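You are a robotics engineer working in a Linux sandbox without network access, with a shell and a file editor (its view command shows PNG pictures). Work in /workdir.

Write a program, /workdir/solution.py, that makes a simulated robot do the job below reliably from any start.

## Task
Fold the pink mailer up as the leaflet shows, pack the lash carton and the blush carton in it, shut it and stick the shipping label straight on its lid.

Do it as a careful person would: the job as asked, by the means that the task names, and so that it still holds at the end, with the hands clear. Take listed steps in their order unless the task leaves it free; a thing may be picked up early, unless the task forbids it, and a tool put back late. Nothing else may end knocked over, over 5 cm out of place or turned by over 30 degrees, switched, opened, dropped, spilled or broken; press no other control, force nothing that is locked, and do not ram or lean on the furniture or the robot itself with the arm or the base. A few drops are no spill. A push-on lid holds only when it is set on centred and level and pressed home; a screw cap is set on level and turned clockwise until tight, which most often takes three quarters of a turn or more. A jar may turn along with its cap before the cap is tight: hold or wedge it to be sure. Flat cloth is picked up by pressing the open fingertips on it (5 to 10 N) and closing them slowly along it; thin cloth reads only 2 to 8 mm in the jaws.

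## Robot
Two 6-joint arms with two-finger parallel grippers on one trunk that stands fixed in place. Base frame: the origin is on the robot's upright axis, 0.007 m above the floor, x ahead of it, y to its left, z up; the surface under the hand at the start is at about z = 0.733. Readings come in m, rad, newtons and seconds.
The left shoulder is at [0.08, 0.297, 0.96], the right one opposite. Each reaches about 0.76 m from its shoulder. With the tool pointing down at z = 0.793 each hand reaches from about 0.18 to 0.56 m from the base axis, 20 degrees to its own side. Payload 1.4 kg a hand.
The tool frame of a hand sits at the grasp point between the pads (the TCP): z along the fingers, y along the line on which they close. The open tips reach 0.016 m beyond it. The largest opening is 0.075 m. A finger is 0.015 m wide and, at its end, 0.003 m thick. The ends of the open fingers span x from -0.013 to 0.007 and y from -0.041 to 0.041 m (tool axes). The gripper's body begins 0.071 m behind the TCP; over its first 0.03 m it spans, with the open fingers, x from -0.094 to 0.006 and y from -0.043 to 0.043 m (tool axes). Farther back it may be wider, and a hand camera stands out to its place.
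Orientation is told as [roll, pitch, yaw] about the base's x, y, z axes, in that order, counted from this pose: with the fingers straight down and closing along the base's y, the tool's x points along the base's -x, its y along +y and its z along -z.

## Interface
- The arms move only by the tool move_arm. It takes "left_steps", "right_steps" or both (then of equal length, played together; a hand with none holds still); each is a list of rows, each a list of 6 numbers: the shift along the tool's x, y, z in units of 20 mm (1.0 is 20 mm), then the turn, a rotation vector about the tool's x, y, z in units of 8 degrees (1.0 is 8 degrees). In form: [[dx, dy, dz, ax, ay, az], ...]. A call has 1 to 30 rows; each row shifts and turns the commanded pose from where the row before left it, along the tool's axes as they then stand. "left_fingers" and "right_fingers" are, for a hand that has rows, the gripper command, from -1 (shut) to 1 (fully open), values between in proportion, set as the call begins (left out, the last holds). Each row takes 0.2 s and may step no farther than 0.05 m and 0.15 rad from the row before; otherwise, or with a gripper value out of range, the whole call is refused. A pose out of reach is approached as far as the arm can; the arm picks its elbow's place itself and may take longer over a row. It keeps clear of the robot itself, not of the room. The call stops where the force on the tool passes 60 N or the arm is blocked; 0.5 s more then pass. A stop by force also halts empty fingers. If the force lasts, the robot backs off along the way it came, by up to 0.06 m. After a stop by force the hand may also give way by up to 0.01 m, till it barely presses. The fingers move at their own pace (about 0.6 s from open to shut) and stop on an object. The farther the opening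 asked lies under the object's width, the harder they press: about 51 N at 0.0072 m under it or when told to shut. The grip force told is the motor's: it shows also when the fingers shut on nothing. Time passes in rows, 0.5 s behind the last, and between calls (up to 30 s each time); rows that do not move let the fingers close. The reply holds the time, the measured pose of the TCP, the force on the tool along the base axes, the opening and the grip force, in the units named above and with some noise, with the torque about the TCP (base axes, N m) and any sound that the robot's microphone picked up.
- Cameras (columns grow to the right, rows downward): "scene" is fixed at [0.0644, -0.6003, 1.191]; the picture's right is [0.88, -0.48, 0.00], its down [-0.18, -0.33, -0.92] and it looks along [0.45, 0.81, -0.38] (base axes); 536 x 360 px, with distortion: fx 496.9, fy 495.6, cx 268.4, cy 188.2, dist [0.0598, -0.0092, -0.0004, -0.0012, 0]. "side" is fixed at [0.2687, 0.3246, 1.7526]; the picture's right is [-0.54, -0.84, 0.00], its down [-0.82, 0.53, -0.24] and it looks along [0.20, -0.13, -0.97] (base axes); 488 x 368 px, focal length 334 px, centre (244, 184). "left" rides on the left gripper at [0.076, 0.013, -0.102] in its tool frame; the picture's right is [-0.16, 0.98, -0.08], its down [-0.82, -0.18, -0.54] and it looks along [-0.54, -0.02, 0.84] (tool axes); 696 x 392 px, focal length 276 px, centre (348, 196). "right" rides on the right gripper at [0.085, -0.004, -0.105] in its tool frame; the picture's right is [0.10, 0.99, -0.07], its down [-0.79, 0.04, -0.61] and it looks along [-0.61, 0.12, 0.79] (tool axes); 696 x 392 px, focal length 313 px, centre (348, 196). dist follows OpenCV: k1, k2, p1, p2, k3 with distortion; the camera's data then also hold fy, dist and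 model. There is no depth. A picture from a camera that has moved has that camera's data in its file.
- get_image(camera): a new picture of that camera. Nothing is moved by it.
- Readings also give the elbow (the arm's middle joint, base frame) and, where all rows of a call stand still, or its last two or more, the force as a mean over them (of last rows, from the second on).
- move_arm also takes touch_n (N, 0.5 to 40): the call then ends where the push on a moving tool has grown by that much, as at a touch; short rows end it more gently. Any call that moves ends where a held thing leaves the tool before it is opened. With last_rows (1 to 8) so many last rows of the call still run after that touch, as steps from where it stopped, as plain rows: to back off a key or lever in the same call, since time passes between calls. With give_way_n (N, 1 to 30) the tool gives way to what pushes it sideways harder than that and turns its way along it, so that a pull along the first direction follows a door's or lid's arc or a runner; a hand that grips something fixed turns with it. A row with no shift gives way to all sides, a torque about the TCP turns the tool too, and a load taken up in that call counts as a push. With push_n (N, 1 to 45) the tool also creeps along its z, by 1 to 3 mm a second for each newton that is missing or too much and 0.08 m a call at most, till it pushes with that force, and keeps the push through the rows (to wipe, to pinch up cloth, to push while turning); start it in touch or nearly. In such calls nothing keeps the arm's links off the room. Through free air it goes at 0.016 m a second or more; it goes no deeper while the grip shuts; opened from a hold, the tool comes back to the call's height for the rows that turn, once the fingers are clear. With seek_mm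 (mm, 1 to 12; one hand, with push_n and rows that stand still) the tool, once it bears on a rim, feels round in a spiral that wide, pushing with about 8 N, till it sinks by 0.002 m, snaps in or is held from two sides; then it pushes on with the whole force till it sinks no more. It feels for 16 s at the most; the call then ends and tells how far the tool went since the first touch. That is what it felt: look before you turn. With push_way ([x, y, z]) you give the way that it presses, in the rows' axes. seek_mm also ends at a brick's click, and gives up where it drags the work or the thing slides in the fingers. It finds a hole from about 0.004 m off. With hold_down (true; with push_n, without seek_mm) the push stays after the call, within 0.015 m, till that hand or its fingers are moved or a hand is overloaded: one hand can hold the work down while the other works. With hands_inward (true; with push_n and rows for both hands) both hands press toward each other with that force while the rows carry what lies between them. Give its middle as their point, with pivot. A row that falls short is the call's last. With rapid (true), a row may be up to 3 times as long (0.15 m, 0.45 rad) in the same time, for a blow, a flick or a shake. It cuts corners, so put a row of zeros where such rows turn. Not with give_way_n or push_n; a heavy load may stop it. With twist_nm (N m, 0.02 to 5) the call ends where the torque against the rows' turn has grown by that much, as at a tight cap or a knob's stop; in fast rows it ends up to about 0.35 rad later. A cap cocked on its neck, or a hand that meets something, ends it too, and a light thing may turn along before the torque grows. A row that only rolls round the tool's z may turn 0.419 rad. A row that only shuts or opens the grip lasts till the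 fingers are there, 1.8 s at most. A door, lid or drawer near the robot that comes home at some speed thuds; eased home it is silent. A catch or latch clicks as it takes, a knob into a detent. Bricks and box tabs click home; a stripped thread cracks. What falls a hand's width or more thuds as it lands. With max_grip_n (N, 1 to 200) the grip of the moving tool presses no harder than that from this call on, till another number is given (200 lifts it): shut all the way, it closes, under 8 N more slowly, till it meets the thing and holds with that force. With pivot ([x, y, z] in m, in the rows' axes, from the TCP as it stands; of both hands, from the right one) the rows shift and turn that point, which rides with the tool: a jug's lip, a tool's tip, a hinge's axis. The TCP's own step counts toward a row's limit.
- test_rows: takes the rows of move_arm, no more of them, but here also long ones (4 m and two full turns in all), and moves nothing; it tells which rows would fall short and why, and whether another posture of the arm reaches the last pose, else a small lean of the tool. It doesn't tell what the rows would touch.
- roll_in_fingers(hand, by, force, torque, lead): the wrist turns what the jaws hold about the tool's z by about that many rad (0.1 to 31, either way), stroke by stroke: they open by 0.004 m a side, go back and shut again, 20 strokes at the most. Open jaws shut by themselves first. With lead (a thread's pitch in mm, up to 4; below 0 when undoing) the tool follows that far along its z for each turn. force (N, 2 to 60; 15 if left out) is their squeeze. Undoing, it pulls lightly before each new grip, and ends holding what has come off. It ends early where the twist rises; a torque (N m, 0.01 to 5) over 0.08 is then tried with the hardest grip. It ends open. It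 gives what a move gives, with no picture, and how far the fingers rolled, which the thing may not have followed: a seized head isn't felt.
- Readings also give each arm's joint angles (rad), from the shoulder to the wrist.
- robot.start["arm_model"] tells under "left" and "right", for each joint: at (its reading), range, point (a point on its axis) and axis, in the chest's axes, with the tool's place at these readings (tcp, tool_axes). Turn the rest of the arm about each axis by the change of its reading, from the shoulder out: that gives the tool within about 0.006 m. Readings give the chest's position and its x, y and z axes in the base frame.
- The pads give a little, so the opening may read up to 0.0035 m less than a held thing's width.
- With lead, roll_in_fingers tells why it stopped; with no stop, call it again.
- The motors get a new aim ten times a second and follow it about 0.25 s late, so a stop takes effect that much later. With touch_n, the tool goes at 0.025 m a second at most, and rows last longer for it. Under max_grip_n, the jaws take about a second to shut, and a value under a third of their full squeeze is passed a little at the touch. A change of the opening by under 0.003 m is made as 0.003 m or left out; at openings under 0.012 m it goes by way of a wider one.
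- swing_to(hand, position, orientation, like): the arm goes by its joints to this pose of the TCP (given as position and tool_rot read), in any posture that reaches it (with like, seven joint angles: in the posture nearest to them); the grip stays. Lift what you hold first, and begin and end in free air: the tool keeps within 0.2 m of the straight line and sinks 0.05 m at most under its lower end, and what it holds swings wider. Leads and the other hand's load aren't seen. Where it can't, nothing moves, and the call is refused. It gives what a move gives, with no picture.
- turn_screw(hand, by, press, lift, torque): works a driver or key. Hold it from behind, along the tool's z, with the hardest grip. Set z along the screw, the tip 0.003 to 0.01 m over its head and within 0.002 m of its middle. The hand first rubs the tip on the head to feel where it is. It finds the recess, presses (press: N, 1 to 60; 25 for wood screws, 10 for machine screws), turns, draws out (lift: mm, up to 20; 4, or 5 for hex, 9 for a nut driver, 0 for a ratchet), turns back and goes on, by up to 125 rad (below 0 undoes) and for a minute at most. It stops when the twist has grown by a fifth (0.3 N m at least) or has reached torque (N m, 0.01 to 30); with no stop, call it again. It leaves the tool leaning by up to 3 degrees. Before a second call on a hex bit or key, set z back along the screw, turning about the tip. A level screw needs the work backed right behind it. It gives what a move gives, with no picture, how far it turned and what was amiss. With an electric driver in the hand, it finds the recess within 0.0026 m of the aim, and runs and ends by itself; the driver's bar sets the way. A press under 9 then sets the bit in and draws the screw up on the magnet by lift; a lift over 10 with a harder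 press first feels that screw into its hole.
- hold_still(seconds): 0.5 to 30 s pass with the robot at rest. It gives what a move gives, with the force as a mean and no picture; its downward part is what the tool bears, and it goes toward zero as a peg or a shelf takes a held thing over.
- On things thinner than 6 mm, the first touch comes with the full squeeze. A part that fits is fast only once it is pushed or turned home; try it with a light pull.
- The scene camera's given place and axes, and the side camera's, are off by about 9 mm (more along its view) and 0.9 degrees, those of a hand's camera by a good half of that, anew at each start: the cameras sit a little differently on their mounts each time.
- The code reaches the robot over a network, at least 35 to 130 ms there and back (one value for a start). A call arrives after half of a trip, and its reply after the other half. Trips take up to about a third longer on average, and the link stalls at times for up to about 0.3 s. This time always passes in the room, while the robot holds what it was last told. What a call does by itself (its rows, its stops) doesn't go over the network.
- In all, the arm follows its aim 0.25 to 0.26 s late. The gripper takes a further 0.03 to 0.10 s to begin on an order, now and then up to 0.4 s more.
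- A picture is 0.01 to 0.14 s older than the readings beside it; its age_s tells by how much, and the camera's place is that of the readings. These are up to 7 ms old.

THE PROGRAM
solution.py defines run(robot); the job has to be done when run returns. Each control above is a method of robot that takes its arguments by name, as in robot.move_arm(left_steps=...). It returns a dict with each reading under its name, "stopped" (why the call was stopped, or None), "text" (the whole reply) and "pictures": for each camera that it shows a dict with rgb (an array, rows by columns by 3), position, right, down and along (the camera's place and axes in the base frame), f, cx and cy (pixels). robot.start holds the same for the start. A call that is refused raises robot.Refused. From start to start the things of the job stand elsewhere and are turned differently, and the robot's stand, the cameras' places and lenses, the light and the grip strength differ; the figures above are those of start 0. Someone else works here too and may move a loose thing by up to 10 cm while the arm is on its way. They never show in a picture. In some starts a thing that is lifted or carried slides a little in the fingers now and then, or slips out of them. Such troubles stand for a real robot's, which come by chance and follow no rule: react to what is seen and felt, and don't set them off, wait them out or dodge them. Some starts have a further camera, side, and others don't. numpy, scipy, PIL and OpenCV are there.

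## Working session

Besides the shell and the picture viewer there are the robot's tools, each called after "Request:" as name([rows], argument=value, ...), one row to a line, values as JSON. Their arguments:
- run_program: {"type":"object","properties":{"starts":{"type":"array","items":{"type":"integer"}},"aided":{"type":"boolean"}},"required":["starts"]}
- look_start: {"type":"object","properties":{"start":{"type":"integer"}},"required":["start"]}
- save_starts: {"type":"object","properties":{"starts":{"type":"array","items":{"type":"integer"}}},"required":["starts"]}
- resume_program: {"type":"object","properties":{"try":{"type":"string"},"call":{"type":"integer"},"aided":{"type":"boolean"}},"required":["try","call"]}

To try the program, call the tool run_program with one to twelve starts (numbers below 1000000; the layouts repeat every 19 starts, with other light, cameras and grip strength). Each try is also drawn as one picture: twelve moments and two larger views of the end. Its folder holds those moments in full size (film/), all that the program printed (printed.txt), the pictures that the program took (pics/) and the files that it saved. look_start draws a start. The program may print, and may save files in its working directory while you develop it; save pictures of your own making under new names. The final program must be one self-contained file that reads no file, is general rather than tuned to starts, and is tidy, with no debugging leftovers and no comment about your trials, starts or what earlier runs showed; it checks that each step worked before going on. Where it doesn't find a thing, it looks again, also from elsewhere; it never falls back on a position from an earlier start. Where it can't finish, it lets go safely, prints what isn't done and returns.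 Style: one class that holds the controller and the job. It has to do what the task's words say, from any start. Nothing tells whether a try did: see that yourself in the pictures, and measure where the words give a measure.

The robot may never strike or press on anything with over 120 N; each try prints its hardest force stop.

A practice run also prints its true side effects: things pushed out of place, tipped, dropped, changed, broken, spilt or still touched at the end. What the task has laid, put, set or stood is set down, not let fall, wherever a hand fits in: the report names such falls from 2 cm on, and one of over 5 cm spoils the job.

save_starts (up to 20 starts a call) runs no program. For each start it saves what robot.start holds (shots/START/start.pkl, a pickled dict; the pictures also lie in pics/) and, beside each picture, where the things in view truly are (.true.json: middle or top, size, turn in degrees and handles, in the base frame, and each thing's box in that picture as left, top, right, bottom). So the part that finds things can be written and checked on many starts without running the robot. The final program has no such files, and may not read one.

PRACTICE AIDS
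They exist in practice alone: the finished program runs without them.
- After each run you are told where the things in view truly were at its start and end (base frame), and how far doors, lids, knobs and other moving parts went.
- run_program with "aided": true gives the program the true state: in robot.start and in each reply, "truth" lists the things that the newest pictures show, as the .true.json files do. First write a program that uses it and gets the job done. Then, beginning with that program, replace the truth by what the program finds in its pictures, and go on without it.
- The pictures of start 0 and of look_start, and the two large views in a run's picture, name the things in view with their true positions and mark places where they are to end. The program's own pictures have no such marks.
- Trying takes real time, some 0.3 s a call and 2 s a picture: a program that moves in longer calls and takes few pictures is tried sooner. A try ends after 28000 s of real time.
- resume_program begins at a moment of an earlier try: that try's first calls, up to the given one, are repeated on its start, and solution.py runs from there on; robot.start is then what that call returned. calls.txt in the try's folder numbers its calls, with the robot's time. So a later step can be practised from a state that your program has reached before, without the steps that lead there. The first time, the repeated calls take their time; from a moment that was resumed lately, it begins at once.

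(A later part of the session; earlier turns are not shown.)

View /workdir/v/rep.png

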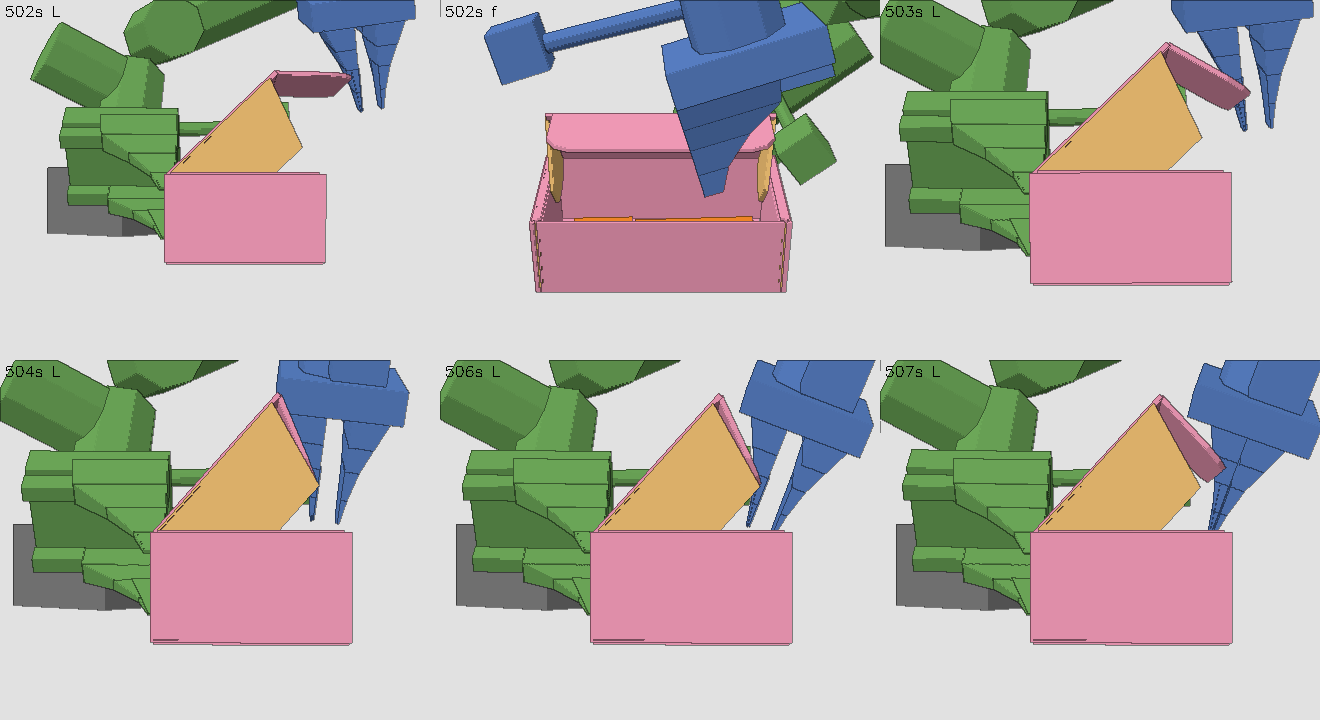

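```bash
cd /workdir && python3 - <<'E'
from ed import sub
sub('f_lid','push=(0, 0, 0), width=16):','push=(0, 0, 0), width=32):')
sub('f_lid','(-4, y, z), slant(pitch, 90) + [0.3, 0, 0]','(38, y, z), slant(pitch, 90) + [0.55, 0, 0]')
sub('f_lid','def behind(x=30, y=64.5, z=31, push=0):','def behind(x=-12, y=64.5, z=33, push=0):')
sub('f_lid','slant(52, 0), push=(0, -push, 0), at=(0, y, 55))','slant(58, 0), push=(0, -push, 0), at=(-35, y, 55))')
sub('f_lid','{"left": 16, "right": 52}','{"left": 32, "right": 46}')
sub('f_lid','behind(10, 74, 50), behind()])','behind(-30, 74, 50), behind()])')
sub('f_lid','[behind(10, 80, 50), behind(-30, 80, 110)','[behind(-30, 80, 50), behind(-50, 80, 110)')
sub('f_lid','f"bend {steps[-1]}"','f"bend {steps[-1][1:]}"')
E
./m.sh tuck n=9 nokeep=1 fails=1 | H='lbe|lfe|rbe|rfe|liw|low|lwt|riw|row|rwt|bw|fw|llw|rlw' W=260 ./y.sh | tail -n +5
```

```text
9 behind l[1 1 1] w32.0 r[0 0 -1] w46.0 l=45 tf=45 | 
10 bend (78, -6, 2.2) l[2 -4 2] w31.8 r[0 0 -2] w46.0 l=44 tf=77 | R.fin>right_outer:1 L.fing>tuck:3 R.tip>back:0 R.fing>back:1
11 bend (114, 6, 5.5) l[2 21 4] w31.8 r[-1 -1 -2] w46.0 box[-1 -1 0] 0 l=35 tf=130 | R.tip>back:4 R.fing>back:1 L.fing>tuck:6 R.fin>right_outer:1 L.slider>tuck:1
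12 bend (114, 18, 5.5) l[3 33 19] w31.8 r[-1 -4 -2] w46.0 box[-1 -4 0] 0 l=37 tf=134 | R.tip>back:2 L.slider>tuck:1 L.fing>tuck:3 L.tip>front:1 L.fing>front:1
13 pinch l[3 6 7] w0.0 r[-1 -1 -2] w46.0 box[1 -1 0] 0 l=42 tf=107 | R.tip>back:2 R.fing>back:1 L.fing>tuck:3 L.fin>tuck:2 L.slider>tuck:5 L.tip>front:2
Trouble while shutting the lid: the finger did not get behind the front wall.
TROUBLE tuck_in:1586 <shut:1901 the finger did not get behind the front wall
troubled:2083 <attempt:1956 <experiment:2116 Exception('too many')
took 2 s
```

```bash
cd /workdir && sed -i "s/2.95 if 'wing' in name or name=='tuck' else/2.007 if name=='tuck' else 2.95 if 'wing' in name else/" rep.py; grep -ho "tf=1[12][0-9]" runs/1[01]*/out.txt | sort | uniq -c | tr '\n' ' '; ./m.sh tuck n=9 nokeep=1 fails=1 | H='lbe|lfe|rbe|rfe|liw|low|lwt|riw|row|rwt|bw|fw|llw|rlw' W=260 ./y.sh | tail -n +5
```

```text
      2 tf=110       1 tf=111       3 tf=112       2 tf=113       1 tf=114       7 tf=115       9 tf=116       1 tf=118       1 tf=119       4 tf=120       1 tf=121       1 tf=122       1 tf=124       3 tf=125       1 tf=128 9 behind l[1 1 1] w32.0 r[0 0 -1] w46.0 l=45 tf=45 | 
10 bend (78, -6, 2.2) l[2 -4 2] w31.8 r[0 0 -2] w46.0 l=44 tf=77 | R.fin>right_outer:1 L.fing>tuck:3 R.tip>back:0 R.fing>back:1
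11 bend (114, 6, 5.5) l[2 3 -1] w31.6 r[0 1 -2] w46.0 box[-1 1 0] 0 l=42 tf=115 | R.tip>back:1 R.fing>back:2 L.fing>tuck:6 R.fin>right_outer:1
12 bend (114, 18, 5.5) l[2 9 5] w31.6 r[0 1 -2] w46.0 box[-1 1 0] 0 l=52 tf=115 | R.tip>back:1 R.fing>back:1 L.fing>tuck:6 R.fin>right_outer:1
13 pinch l[2 -1 2] w7.1 r[0 1 -2] w46.0 box[-1 0 0] 0 l=52 tf=105 | R.tip>back:2 L.fing>tuck:4 L.pad>front:13 R.fing>back:1 R.fin>right_outer:1 L.slider>tuck:5
14 above l[2 0 2] w7.0 r[-3 -2 -4] w0.0 box[-1 2 0] 0 l=52 tf=105 | L.pad>front:13 L.slider>tuck:4 L.fing>tuck:2
15 in l[2 0 2] w6.7 r[1 14 14] w0.0 box[-1 2 0] 0 l=54 tf=105 | L.pad>front:16 L.slider>tuck:6 L.fing>tuck:3 R.tip>lid:9 GHOST:4
16 out l[-7 -10 -12] w11.9 r[1 -4 -7] w0.0 box[-5 -12 0] -3 l=73 tf=73 | GHOST:6 L.pad>front:15 R.tip>lid:9 L.slider>tuck:5 L.fing>tuck:3 L.tip>tuck:5 L.fin>R.cam:1
17 shut l[2 1 -1] w12.0 r[1 -3 5] w0.0 box[-5 -13 0] -3 l=86 tf=56 | R.tip>lid:11 L.tip>tuck:2
19 held r[0 -3 4] w0.0 box[-5 -13 0] -3 l=87 tf=51 | R.tip>lid:16
20 off r[0 0 -4] w0.0 box[-5 -14 0] -3 l=65 tf=51 | R.tip>lid:16 L.tip>tuck:1
22 seen 0% l=52 tf=64 | L.tip>tuck:2
Trouble while shutting the lid: the lid is not home.
TROUBLE shut:1907 the lid is not home
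troubled:2083 <attempt:1956 <experiment:2116 Exception('too many')
took 5 s
```

View /workdir/v/rep.png

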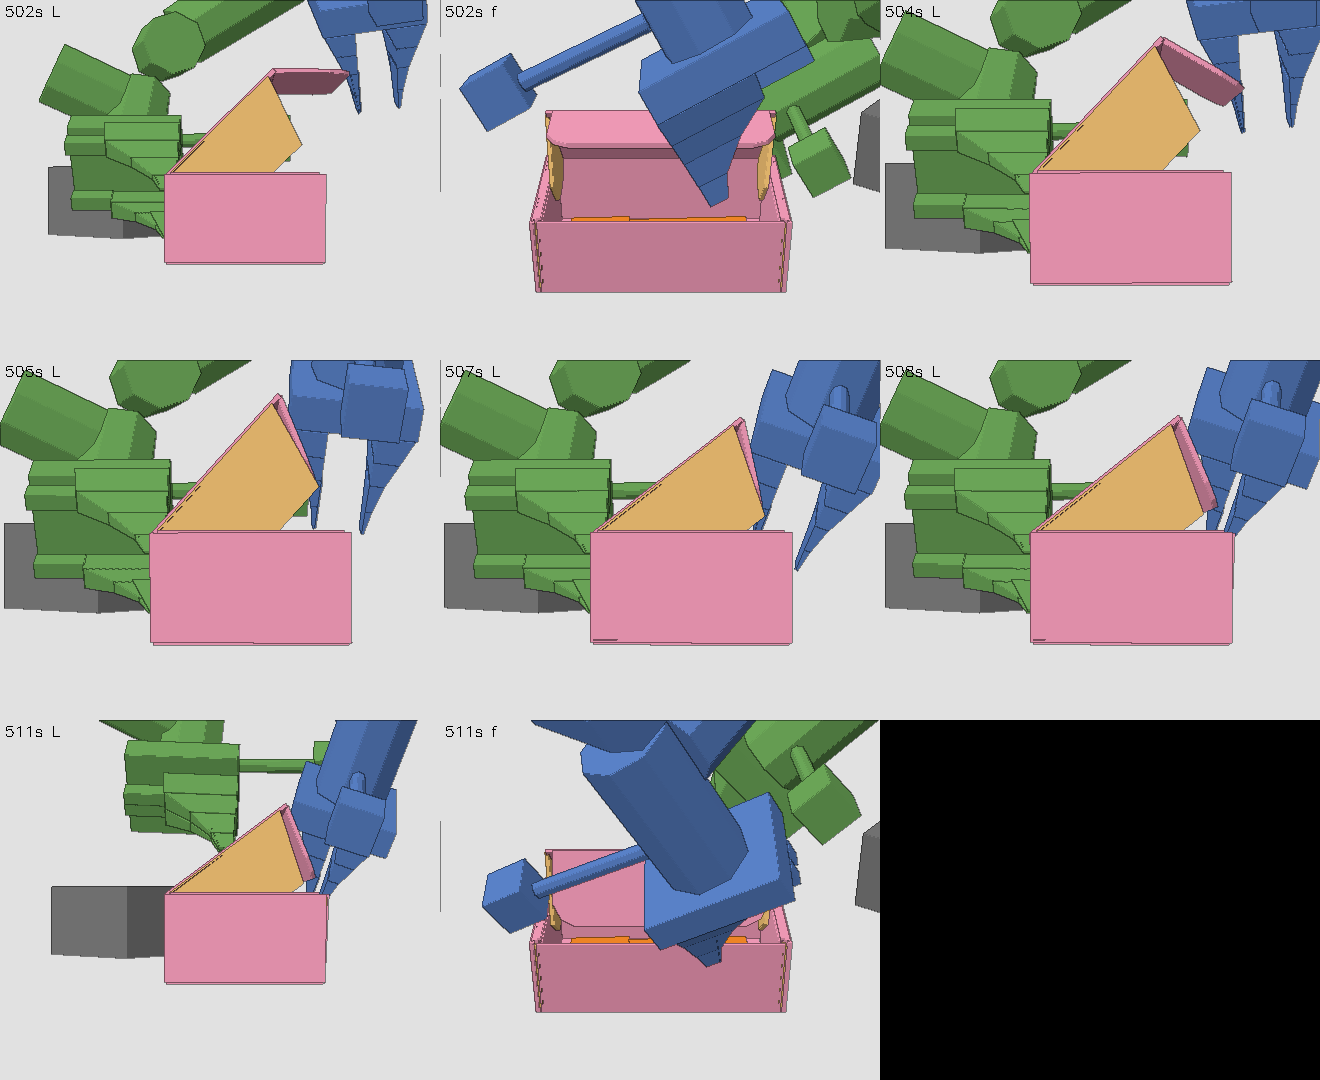

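```bash
cd /workdir && sed -i "s/2.007 if name=='tuck'/k.get('tl',118)*D if name=='tuck'/" rep.py && sed -i "s/''.join(panel(k,h) for k in S.PANELS if S.PANELS\[k\]\[0\]==name)/''.join(panel(k_,h) for k_ in S.PANELS if S.PANELS[k_][0]==name)/" rep.py && python3 - <<'E'
s=open('/workdir/src/f_lid.py').read()
a=s.index("    def tuck_in("); b=s.index("    def press_lid")
s=s[:a]+'''    def tuck_in(self):
        """Bends the tuck flap in by its edge with the back of a left finger, which then serves as a shoehorn.

        The right hand backs the mailer first and then pushes the lid down.
        """
        def horn(y, z, pitch, push=(0, 0, 0)):
            return self.near("left", (32, y, z), slant(pitch, 90) + [0.3, 0, 0], (-1, 0, 0), push, (0, -30, 0))

        def behind(x=-12, y=64.5, z=33, push=0):
            return self.near("right", (x, y, z), slant(58, 0), push=(0, -push, 0), at=(-35, y, 55))

        def bend(*steps):
            paths = {"left": [], "right": []}
            for lid, tuck, pitch, force in steps:
                edge = carry(self.panel("tuck", lid=lid, tuck=tuck), (0, 286, 0))
                push = force * unit([0, 56.5, 57] - edge)
                paths["left"].append(horn(edge[1] - 5.5, edge[2] - 18, pitch, push))
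                paths["right"].append(behind(push=0.9 * push[1]))
            self.move(speed=60, **paths); status(self, f"bend {steps[-1][1:]}", "left", "right"); snap(self, "L", 1.5)

        lid, tuck = self.angles["lid"], self.angles["tuck"]
        _, y, z = carry(self.panel("tuck"), (0, 286, 0))
        self.move(fingers={"left": 60, "right": 46}, speed=200, left=[horn(y - 24, z + 25, 0)] * 2 + [horn(y - 22, z - 18, -8)],
                  right=[behind(-130, 74, 120), behind(-30, 74, 50), behind()])
        self.settle(*SIDE); status(self, "behind", *SIDE)
        bend((lid, tuck, -8, 0), (lid, tuck + 12, -8, 1.2), (lid / 2 + 21, 78, -6, 2.2))
        bend((41, 92, -3, 3), (40, 104, 0, 3.8), (41, 114, 2, 5), (43, 114, 4, 5))
        bend((50, 114, 10, 5), (58, 114, 18, 4.5))
        self.move(left=[horn(-50, 48, 24)] * 2, right=[behind()]); status(self, "hooked", *SIDE); snap(self, "L", 1.5)
        self.move(fingers={"right": 0}, speed=200, right=[behind(-30, 80, 50), behind(-50, 80, 110), self.on_lid(45, 0, 20)]); status(self, "above", *SIDE)
        self.move(speed=60, left=[horn(-50, 48, 24, (0, push, push)) for push in (0, 1.5)], right=[self.on_lid(55, 2)] + [self.on_lid(70, 6)] * 2); status(self, "in", *SIDE); snap(self, "L f", 1.2)
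        self.move(speed=60, left=[horn(-56, 66, 24), horn(-72, 95, 24)], right=[self.on_lid(70, 4)]); status(self, "out", *SIDE)
        self.move(speed=100, left=[self.shifted("left", (-60, -20, 20))], right=[self.on_lid(91, 8)]); status(self, "shut", *SIDE)

    def on_lid(self, lid, press=0, gap=0):
        """The path point at which the right hand's fingertips press the lid down."""
        frame = self.panel("lid", lid=lid)
        return self.near("right", carry(frame, (-15, 190, -gap)), slant(35, 0), (-1, -0.3, 0), press * unit(frame[:3, 2] - [0, 0, 0.4]))

'''+s[b:]
open('/workdir/src/f_lid.py','w').write(s)
E
cat > z.sh <<'E'
#!/bin/bash
H='lbe|lfe|rbe|rfe|liw|low|lwt|riw|row|rwt|bw|fw|llw|rlw' W=${W:-230} /workdir/y.sh | sed -E 's/ w[0-9.]+//g'
E
chmod +x z.sh; ./m.sh tuck n=9 nokeep=1 fails=1 | ./z.sh | tail -n +5
```

```text
8 behind l[0 0 0] r[0 0 0] l=45 tf=45 | 
9 bend (78, -6, 2.2) l[2 -5 3] r[0 0 -1] box[0 1 0] 0 l=45 tf=73 | R.fin>right_outer:1 L.fing>tuck:3 R.tip>back:1 R.fing>back:0
10 bend (114, 4, 5) l[2 7 1] r[0 0 -1] box[0 1 0] 0 l=41 tf=118 | R.tip>back:2 R.fing>back:1 L.fing>tuck:7 R.fin>right_outer:1
11 bend (114, 18, 4.5) l[2 12 5] r[0 0 -1] box[-1 1 0] 0 l=53 tf=118 | R.tip>back:2 L.fing>tuck:5 R.fin>right_outer:1
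12 hooked l[1 2 1] r[0 1 -1] box[-1 1 0] 0 l=53 tf=106 | R.tip>back:1 L.fing>tuck:4 R.fing>back:1 L.pad>front:6 R.fin>back:0
13 above l[0 2 1] r[0 -1 -4] box[-1 1 0] 0 l=52 tf=105 | L.pad>front:1 L.fing>tuck:2
14 in l[0 1 1] r[3 3 -8] box[-1 0 0] 0 l=78 tf=111 | L.pad>front:4 L.fing>tuck:4 R.tip>lid:7 GHOST:19 L.tip>tuck:6
15 out l[-1 0 -2] r[1 -8 -7] box[-3 -11 0] -2 l=78 tf=99 | GHOST:9 L.pad>front:4 R.tip>lid:5 L.tip>tuck:5
16 shut l[1 0 0] r[2 -6 2] box[-2 -12 0] -2 l=92 tf=87 | R.tip>lid:11
18 held r[2 -6 2] box[-2 -12 0] -2 l=92 tf=87 | R.tip>lid:17
19 off r[0 0 -4] box[-3 -11 0] -2 l=92 tf=87 | R.tip>lid:16
21 seen 0% l=92 tf=87 | 
DONE shut
took 4 s
```

```bash
cd /workdir && wc -l src/*.py && cat src/f_lid.py && cat src/h_job.py
```

```text
   421 src/a_head.py
   185 src/b_core.py
   142 src/c_calib.py
   188 src/c_see.py
   116 src/c_track.py
   122 src/d_plan.py
   320 src/e_fold.py
   106 src/f_lid.py
   144 src/f_pack.py
    54 src/g_label.py
   167 src/h_job.py
     4 src/z_run.py
  1969 total

    # ---------------------------------------------------------------- the lid

    def aside(self, hand):
        """A path point beside the tray from which the hand can go in clear of the open lid."""
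        return self.near(hand, (-180, -50, 120), slant(40, 0), (-1, -0.4, 0))

    def over_tray(self, hand):
        """A path point from which the hand can come down on the open lid."""
        return self.near(hand, (-170, 10, 220), slant(35, 10), (-1, 0, 0))

    def turn_wing(self, hand):
        """Pinches a wing, pulls the lid upright by it and bends it so that it stays half way in."""
        def point(lid, angle, back=0, pull=0):
            along = turn(1, (11 - angle / 10) * DEG) @ slant(90, -35)
            return self.near(hand, (-108, 184, CARD / 2) - back * along, along, push=(0, -pull, 0), on=self.panel("left wing", lid=lid, wing=angle))

        lid, wing = self.angles["lid"], self.angles[hand + " wing"]
        self.move(fingers={hand: 44}, speed=200, **{hand: [self.aside(hand), point(lid, wing, 75), point(lid, wing)]}); status(self, "astride", hand); snap(self, "t")
        self.grip_card(hand, "lid's wing")
        if lid < -6:
            self.move(**{hand: [point(lid / 2, wing, 0, 2)] + [point(14, 20, 0, 3)] * 2}); status(self, "upright", hand)
        self.move(**{hand: [point(0, angle) for angle in (35, 60, 85, 102)]}); status(self, "turned", hand); snap(self, "t f")
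        self.move(fingers={hand: 44}, **{hand: [point(0, 80), point(0, 60), point(0, 50, 70)]}); status(self, "off", hand)
        self.angles["lid"] = 0

    def fold_wing(self, hand):
        """Pushes a wing on round with one finger and squeezes it on the lid, so that it springs back to square."""
        def point(angle, push=0, gap=3, radius=39, width=66):
            frame = self.panel("left wing", lid=self.angles["lid"] + 2.5 * push * np.cos(angle * DEG), wing=angle)
            place = carry(frame, (-87.2 - radius, 172 + angle / 17, -gap))
            return self.near(hand, place, slant(42, 0), (1, 0, 0), push * frame[:3, 2], (0, width / 2, 0))

        half_round = self.near(hand, (-190, 20, 130), slant(45, 0))
        self.move(fingers={hand: 66}, speed=200, **{hand: [half_round, point(20, 0, 16, 80), point(40, 0, 8, 28)]}); status(self, "at", hand); snap(self, "t")
        self.move(speed=100, **{hand: [point(54, 0.5, 3, 29), point(70, 3, 3, 32), point(90, 3.3, 3, 34)]}); status(self, 90, hand); snap(self, "t")
        self.move(speed=100, **{hand: [point(115, 3.3, 3, 35), point(135, 3.3, 3, 37)]}); status(self, 135, hand); snap(self, "t f")
        self.move(fingers={hand: 0}, squeeze=200, **{hand: [point(a, 0, 2, 38, w) for a, w in [(135, 50), (145, 26)] + [(170, 10)] * 12]}); status(self, 170, hand); snap(self, "t")
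        self.move(fingers={hand: 66}, **{hand: [point(170, 0, 2, 38, 10), point(150, 0, 2, 34, 36), point(120, 0, 2, 34), point(80, 0, 40, 34), half_round, self.aside(hand)]}); status(self, "off", hand)

    def fold_tuck(self, hand):
        def point(angle, lid, back=0):
            along = slant(90, -65)
            return self.near(hand, (-55, 258, CARD / 2) - back * along, along, (-1, 0, 0), on=self.panel("tuck", lid=lid, tuck=angle))
        lid = self.angles["lid"]
        self.move(fingers={hand: 36}, speed=200, **{hand: [self.over_tray(hand), self.near(hand, (-115, carry(self.panel("lid"), (0, 270, 0))[1], 215), slant(30, 0), (-1, 0, 0)), point(0, lid)]}); status(self, "at", hand)
        self.grip_card(hand, "tuck flap")
        self.move(**{hand: [point(a, -5) for a in (20, 45, 70, 92)]}); status(self, 90, hand)
        self.move(**{hand: [point(70, -3), point(45, 0)]}); status(self, 45, hand)
        self.move(fingers={hand: 36}, **{hand: [point(45, 0, back) for back in (0, 0, 50)]}); status(self, "off", hand)

    def lower_lid(self):
        """Pushes the lid down with its tuck flap outside, so that it stays half shut."""
        def point(lid, up=0, press=0):
            place = carry(self.panel("tuck", lid=lid), (-10, 250, 0)) + [0, 20, up]
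            return self.near("left", place, slant(35, 0), (-1, 0, 0), (0, 0, -press))

        lid = self.angles["lid"]
        self.move(fingers={"left": 40}, speed=200, left=[self.over_tray("left"), point(lid, 45)]); status(self, "over", "left")
        self.move(speed=100, left=[point(lid, 3)] + [point(angle, 0, 1.8) for angle in np.linspace(lid + 12, 80, 5)]); status(self, 80, "left")
        self.move(left=[point(50), point(45, 40)]); status(self, "off", "left")

    def tuck_in(self):
        """Bends the tuck flap in by its edge with the back of a left finger, which then serves as a shoehorn.

        The right hand backs the mailer first and then pushes the lid down.
        """
        def horn(y, z, pitch, push=(0, 0, 0)):
            return self.near("left", (32, y, z), slant(pitch, 90) + [0.3, 0, 0], (-1, 0, 0), push, (0, -30, 0))

        def behind(x=-12, y=64.5, z=33, push=0):
            return self.near("right", (x, y, z), slant(58, 0), push=(0, -push, 0), at=(-35, y, 55))

        def bend(*steps):
            paths = {"left": [], "right": []}
            for lid, tuck, pitch, force in steps:
                edge = carry(self.panel("tuck", lid=lid, tuck=tuck), (0, 286, 0))
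                push = force * unit([0, 56.5, 57] - edge)
                paths["left"].append(horn(edge[1] - 5.5, edge[2] - 18, pitch, push))
                paths["right"].append(behind(push=0.9 * push[1]))
            self.move(speed=60, **paths); status(self, f"bend {steps[-1][1:]}", "left", "right"); snap(self, "L", 1.5)

        lid, tuck = self.angles["lid"], self.angles["tuck"]
        _, y, z = carry(self.panel("tuck"), (0, 286, 0))
        self.move(fingers={"left": 60, "right": 46}, speed=200, left=[horn(y - 24, z + 25, 0)] * 2 + [horn(y - 22, z - 18, -8)],
                  right=[behind(-130, 74, 120), behind(-30, 74, 50), behind()])
        self.settle(*SIDE); status(self, "behind", *SIDE)
        bend((lid, tuck, -8, 0), (lid, tuck + 12, -8, 1.2), (lid / 2 + 21, 78, -6, 2.2))
        bend((41, 92, -3, 3), (40, 104, 0, 3.8), (41, 114, 2, 5), (43, 114, 4, 5))
        bend((50, 114, 10, 5), (58, 114, 18, 4.5))
        self.move(left=[horn(-50, 48, 24)] * 2, right=[behind()]); status(self, "hooked", *SIDE); snap(self, "L", 1.5)
        self.move(fingers={"right": 0}, speed=200, right=[behind(-30, 80, 50), behind(-50, 80, 110), self.on_lid(45, 0, 20)]); status(self, "above", *SIDE)
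        self.move(speed=60, left=[horn(-50, 48, 24, (0, push, push)) for push in (0, 1.5)], right=[self.on_lid(55, 2)] + [self.on_lid(70, 6)] * 2); status(self, "in", *SIDE); snap(self, "L f", 1.2)
        self.move(speed=60, left=[horn(-56, 66, 24), horn(-72, 95, 24)], right=[self.on_lid(70, 4)]); status(self, "out", *SIDE)
        self.move(speed=100, left=[self.shifted("left", (-60, -20, 20))], right=[self.on_lid(91, 8)]); status(self, "shut", *SIDE)

    def on_lid(self, lid, press=0, gap=0):
        """The path point at which the right hand's fingertips press the lid down."""
        frame = self.panel("lid", lid=lid)
        return self.near("right", carry(frame, (-15, 190, -gap)), slant(35, 0), (-1, -0.3, 0), press * unit(frame[:3, 2] - [0, 0, 0.4]))

    def press_lid(self):
        """Presses the lid home and holds it there until its crease has set."""
        self.move(speed=100, right=[self.on_lid(91, 14)] * 2)
        self.wait(7); status(self, "held", "right")
        self.move(right=[self.on_lid(91), self.on_lid(91, 0, 70)]); status(self, "off", "right")

    # ---------------------------------------------------------------- the job, stage by stage

    def survey(self):
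        self.look_round(self.calibrate())
        self.find_label()
        self.plan_places(); dprint({k: v[:2, 3].round().tolist() for k, v in self.places.items()}, self.corner[:2, 3])

    def lay_out(self):
        self.clear_room()
        self.locate(SIDE)
        self.bring_blank()

    def raise_walls(self):
        angles = self.angles
        if max(angles["front"], angles["back"]) < 12:
            self.bring_blank()
            self.bend_back_wall(self.places["walls"])
            self.locate(["left"], {"back": 22, "left back ear": 22})
            require(angles["back"] >= 12, "the back wall stayed flat")
        if angles["front"] < 20:
            self.raise_front_wall()
        else:
            self.take_front_wall("right", partial(self.on_front_wall, "right", max(40, angles["front"])))
        self.crease_front_wall()
        self.raise_back_wall()
        self.leave_front_wall("right")
        self.locate(SIDE, {"front": 61, "back": 90, "lid": -32, "left back ear": -41, "right back ear": -41, "left front ear": 16})
        require(angles["front"] > 40 and angles["back"] > 70, "a wall sprang back too far")

    def build_side(self, hand):
        angles, outer, inner = self.angles, hand + " outer", hand + " inner"
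        self.hold_front_wall(OTHER[hand], self.places[hand])
        self.locate([hand])
        self.heard = []
        if angles[outer] < 75:
            for wall in ("back", "front") * 3:
                if angles[f"{hand} {wall} ear"] < 68:
                    self.fold_ear(hand, wall)
                    self.locate([hand], {f"{hand} {wall} ear": 85})
            require(min(angles[hand + " back ear"], angles[hand + " front ear"]) >= 62, "an ear sprang back too far")
            if angles[outer] < 28:
                if not self.rolled:
                    self.right_back_wall(hand)
                self.lift_side(hand)
                self.locate([hand], {outer: 44, inner: 0})
                require(angles[outer] >= 28, "the outer wall stayed down")
            self.roll_side(hand)
            self.lock_side(hand)
        for tries in range(3):
            self.locate([hand], {outer: 90, inner: 86})
            require(angles[outer] >= 75, "the inner wall did not lock")
            self.press_ridge(hand)
            if self.clicked() or tries == 2:
                break
            self.lock_side(hand, above=True)
        self.leave_front_wall(OTHER[hand])
        self.locate(SIDE, {outer: 90, inner: 90})
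        require(angles[outer] >= 75, "the side came open again")
        loose = set(self.loose_creases()) | {hand + " top"}
        self.rolled.add(hand)
        angles.update(dict.fromkeys(loose - set(self.loose_creases()), 90))

    def pack(self):
        self.move(right=[self.near("right", (-260, -80, 150), slant(20, 25), slant(90, -120))])
        shifts = dict.fromkeys(CARTONS, 0)
        for _ in range(12):
            self.look_into_tray()
            name = next((name for name in CARTONS if self.jut(name) > 5 + 1.5 * shifts[name]), None)
            if name is None:
                return self.locate(SIDE)
            if self.in_tray(self.cartons[name][0]):
                self.shift_carton(name)
                shifts[name] += 1
            else:
                self.bring_carton(name)
        raise RuntimeError("a carton is not in its place in the tray")

    def bend_flaps(self, hand):
        """Folds the lid's wing on a hand's side; the right hand then creases the tuck flap too."""
        angles, wing = self.angles, hand + " wing"
        self.hold_front_wall(OTHER[hand], self.places["lid"] if hand == "left" else None)
        self.locate([hand])
        if angles[wing] < 40:
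            self.turn_wing(hand)
        for _ in range(3):
            if angles[wing] < 83:
                self.fold_wing(hand)
                self.locate([hand], {wing: 85})
        require(angles[wing] >= 83, "the wing sprang back too far")
        if hand == "right":
            self.fold_tuck(hand)
        self.leave_front_wall(OTHER[hand])
        self.locate(SIDE, {"lid": 0, "tuck": 44} if hand == "right" else ())
        require(hand == "left" or angles["tuck"] > 25, "the tuck flap sprang back too far")

    def shut(self):
        if self.angles["lid"] < 30:
            self.lower_lid()
            self.locate(SIDE, {"lid": 43, "tuck": self.angles["tuck"]})
        if self.angles["lid"] < 66:
            self.tuck_in()
        else:
            self.move(fingers={"right": 0}, right=[self.on_lid(self.angles["lid"], 0, gap) for gap in (50, 0)])
        self.press_lid()
        self.angles["tuck"] = 90
        self.locate(SIDE, {"lid": 90})
        require(self.angles["lid"] > 84, "the lid is not home")

    def stick_label(self):
        if not self.label_on_lid():
            self.lay_label(*self.take_label())
            require(self.label_on_lid(), "the label does not lie straight on the lid")

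    def label_on_lid(self):
        views = self.look_from(left=self.on_top(25, 0, 70))
        label = self.trace_label(views, self.box @ pose((0, 0, LID_TOP)), hidden=-99); cartons(self); dprint('on lid', label is not None and ((invert(self.box) @ label)[:2, 3], wrap(yaw_of(label) - yaw_of(self.box)) / DEG))
        self.move(speed=220, left=[self.stand_by("left")])
        return label is not None and abs(wrap(yaw_of(label) - yaw_of(self.box))) < 8 * DEG

    def back_off(self):
        """Puts back what a hand carries, lets go of the mailer and takes both hands clear."""
        for hand in sorted(SIDE, key=lambda name: -self.load[name][0, 2]):
            with suppress(RuntimeError):
                if hand in self.way_back:
                    self.move(speed=100, **{hand: self.rise(hand, 90) + self.way_back.pop(hand)})
            with suppress(RuntimeError):
                here = self.tip(hand)
                self.move(fingers={hand: min(75, self.opening(hand) + 30)}, **{hand: [(here, SLACK)] * 3})
                self.move(**{hand: [(here @ pose((0, 0, -45)), SLACK)]})
            with suppress(RuntimeError):
                self.move(**{hand: self.rise(hand)})
            with suppress(RuntimeError):
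                self.move(**{hand: [self.stand_by(hand)]})

    def stages(self):
        return {"finding the things": self.survey,
                "laying the blank out": self.lay_out,
                "raising the front and back walls": self.raise_walls,
                "folding the right side": partial(self.build_side, "right"),
                "folding the left side": partial(self.build_side, "left"),
                "packing the cartons": self.pack,
                "folding the left wing": partial(self.bend_flaps, "left"),
                "folding the right wing and the tuck flap": partial(self.bend_flaps, "right"),
                "shutting the lid": self.shut,
                "sticking the label on": self.stick_label}

    def attempt(self, name, stage):
        """Does a stage; after a trouble it backs off, sees how things stand and tries again. Tells whether it worked."""
        for tries in range(4):
            try:
                if tries and self.places:
                    self.locate(SIDE, self.angles)
                stage()
                return True
            except (RuntimeError, self.robot.Refused) as trouble:
                print(f"Trouble while {name}: {trouble}."); troubled(self)
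                self.back_off()
        return False

    def work(self):
        stages = self.stages()
        for index, (name, stage) in enumerate(stages.items()):
            if not self.attempt(name, stage):
                print("Not done: " + ", ".join(list(stages)[index:]) + ".")
                return
        print("The mailer is folded, packed, shut and labelled.")
```

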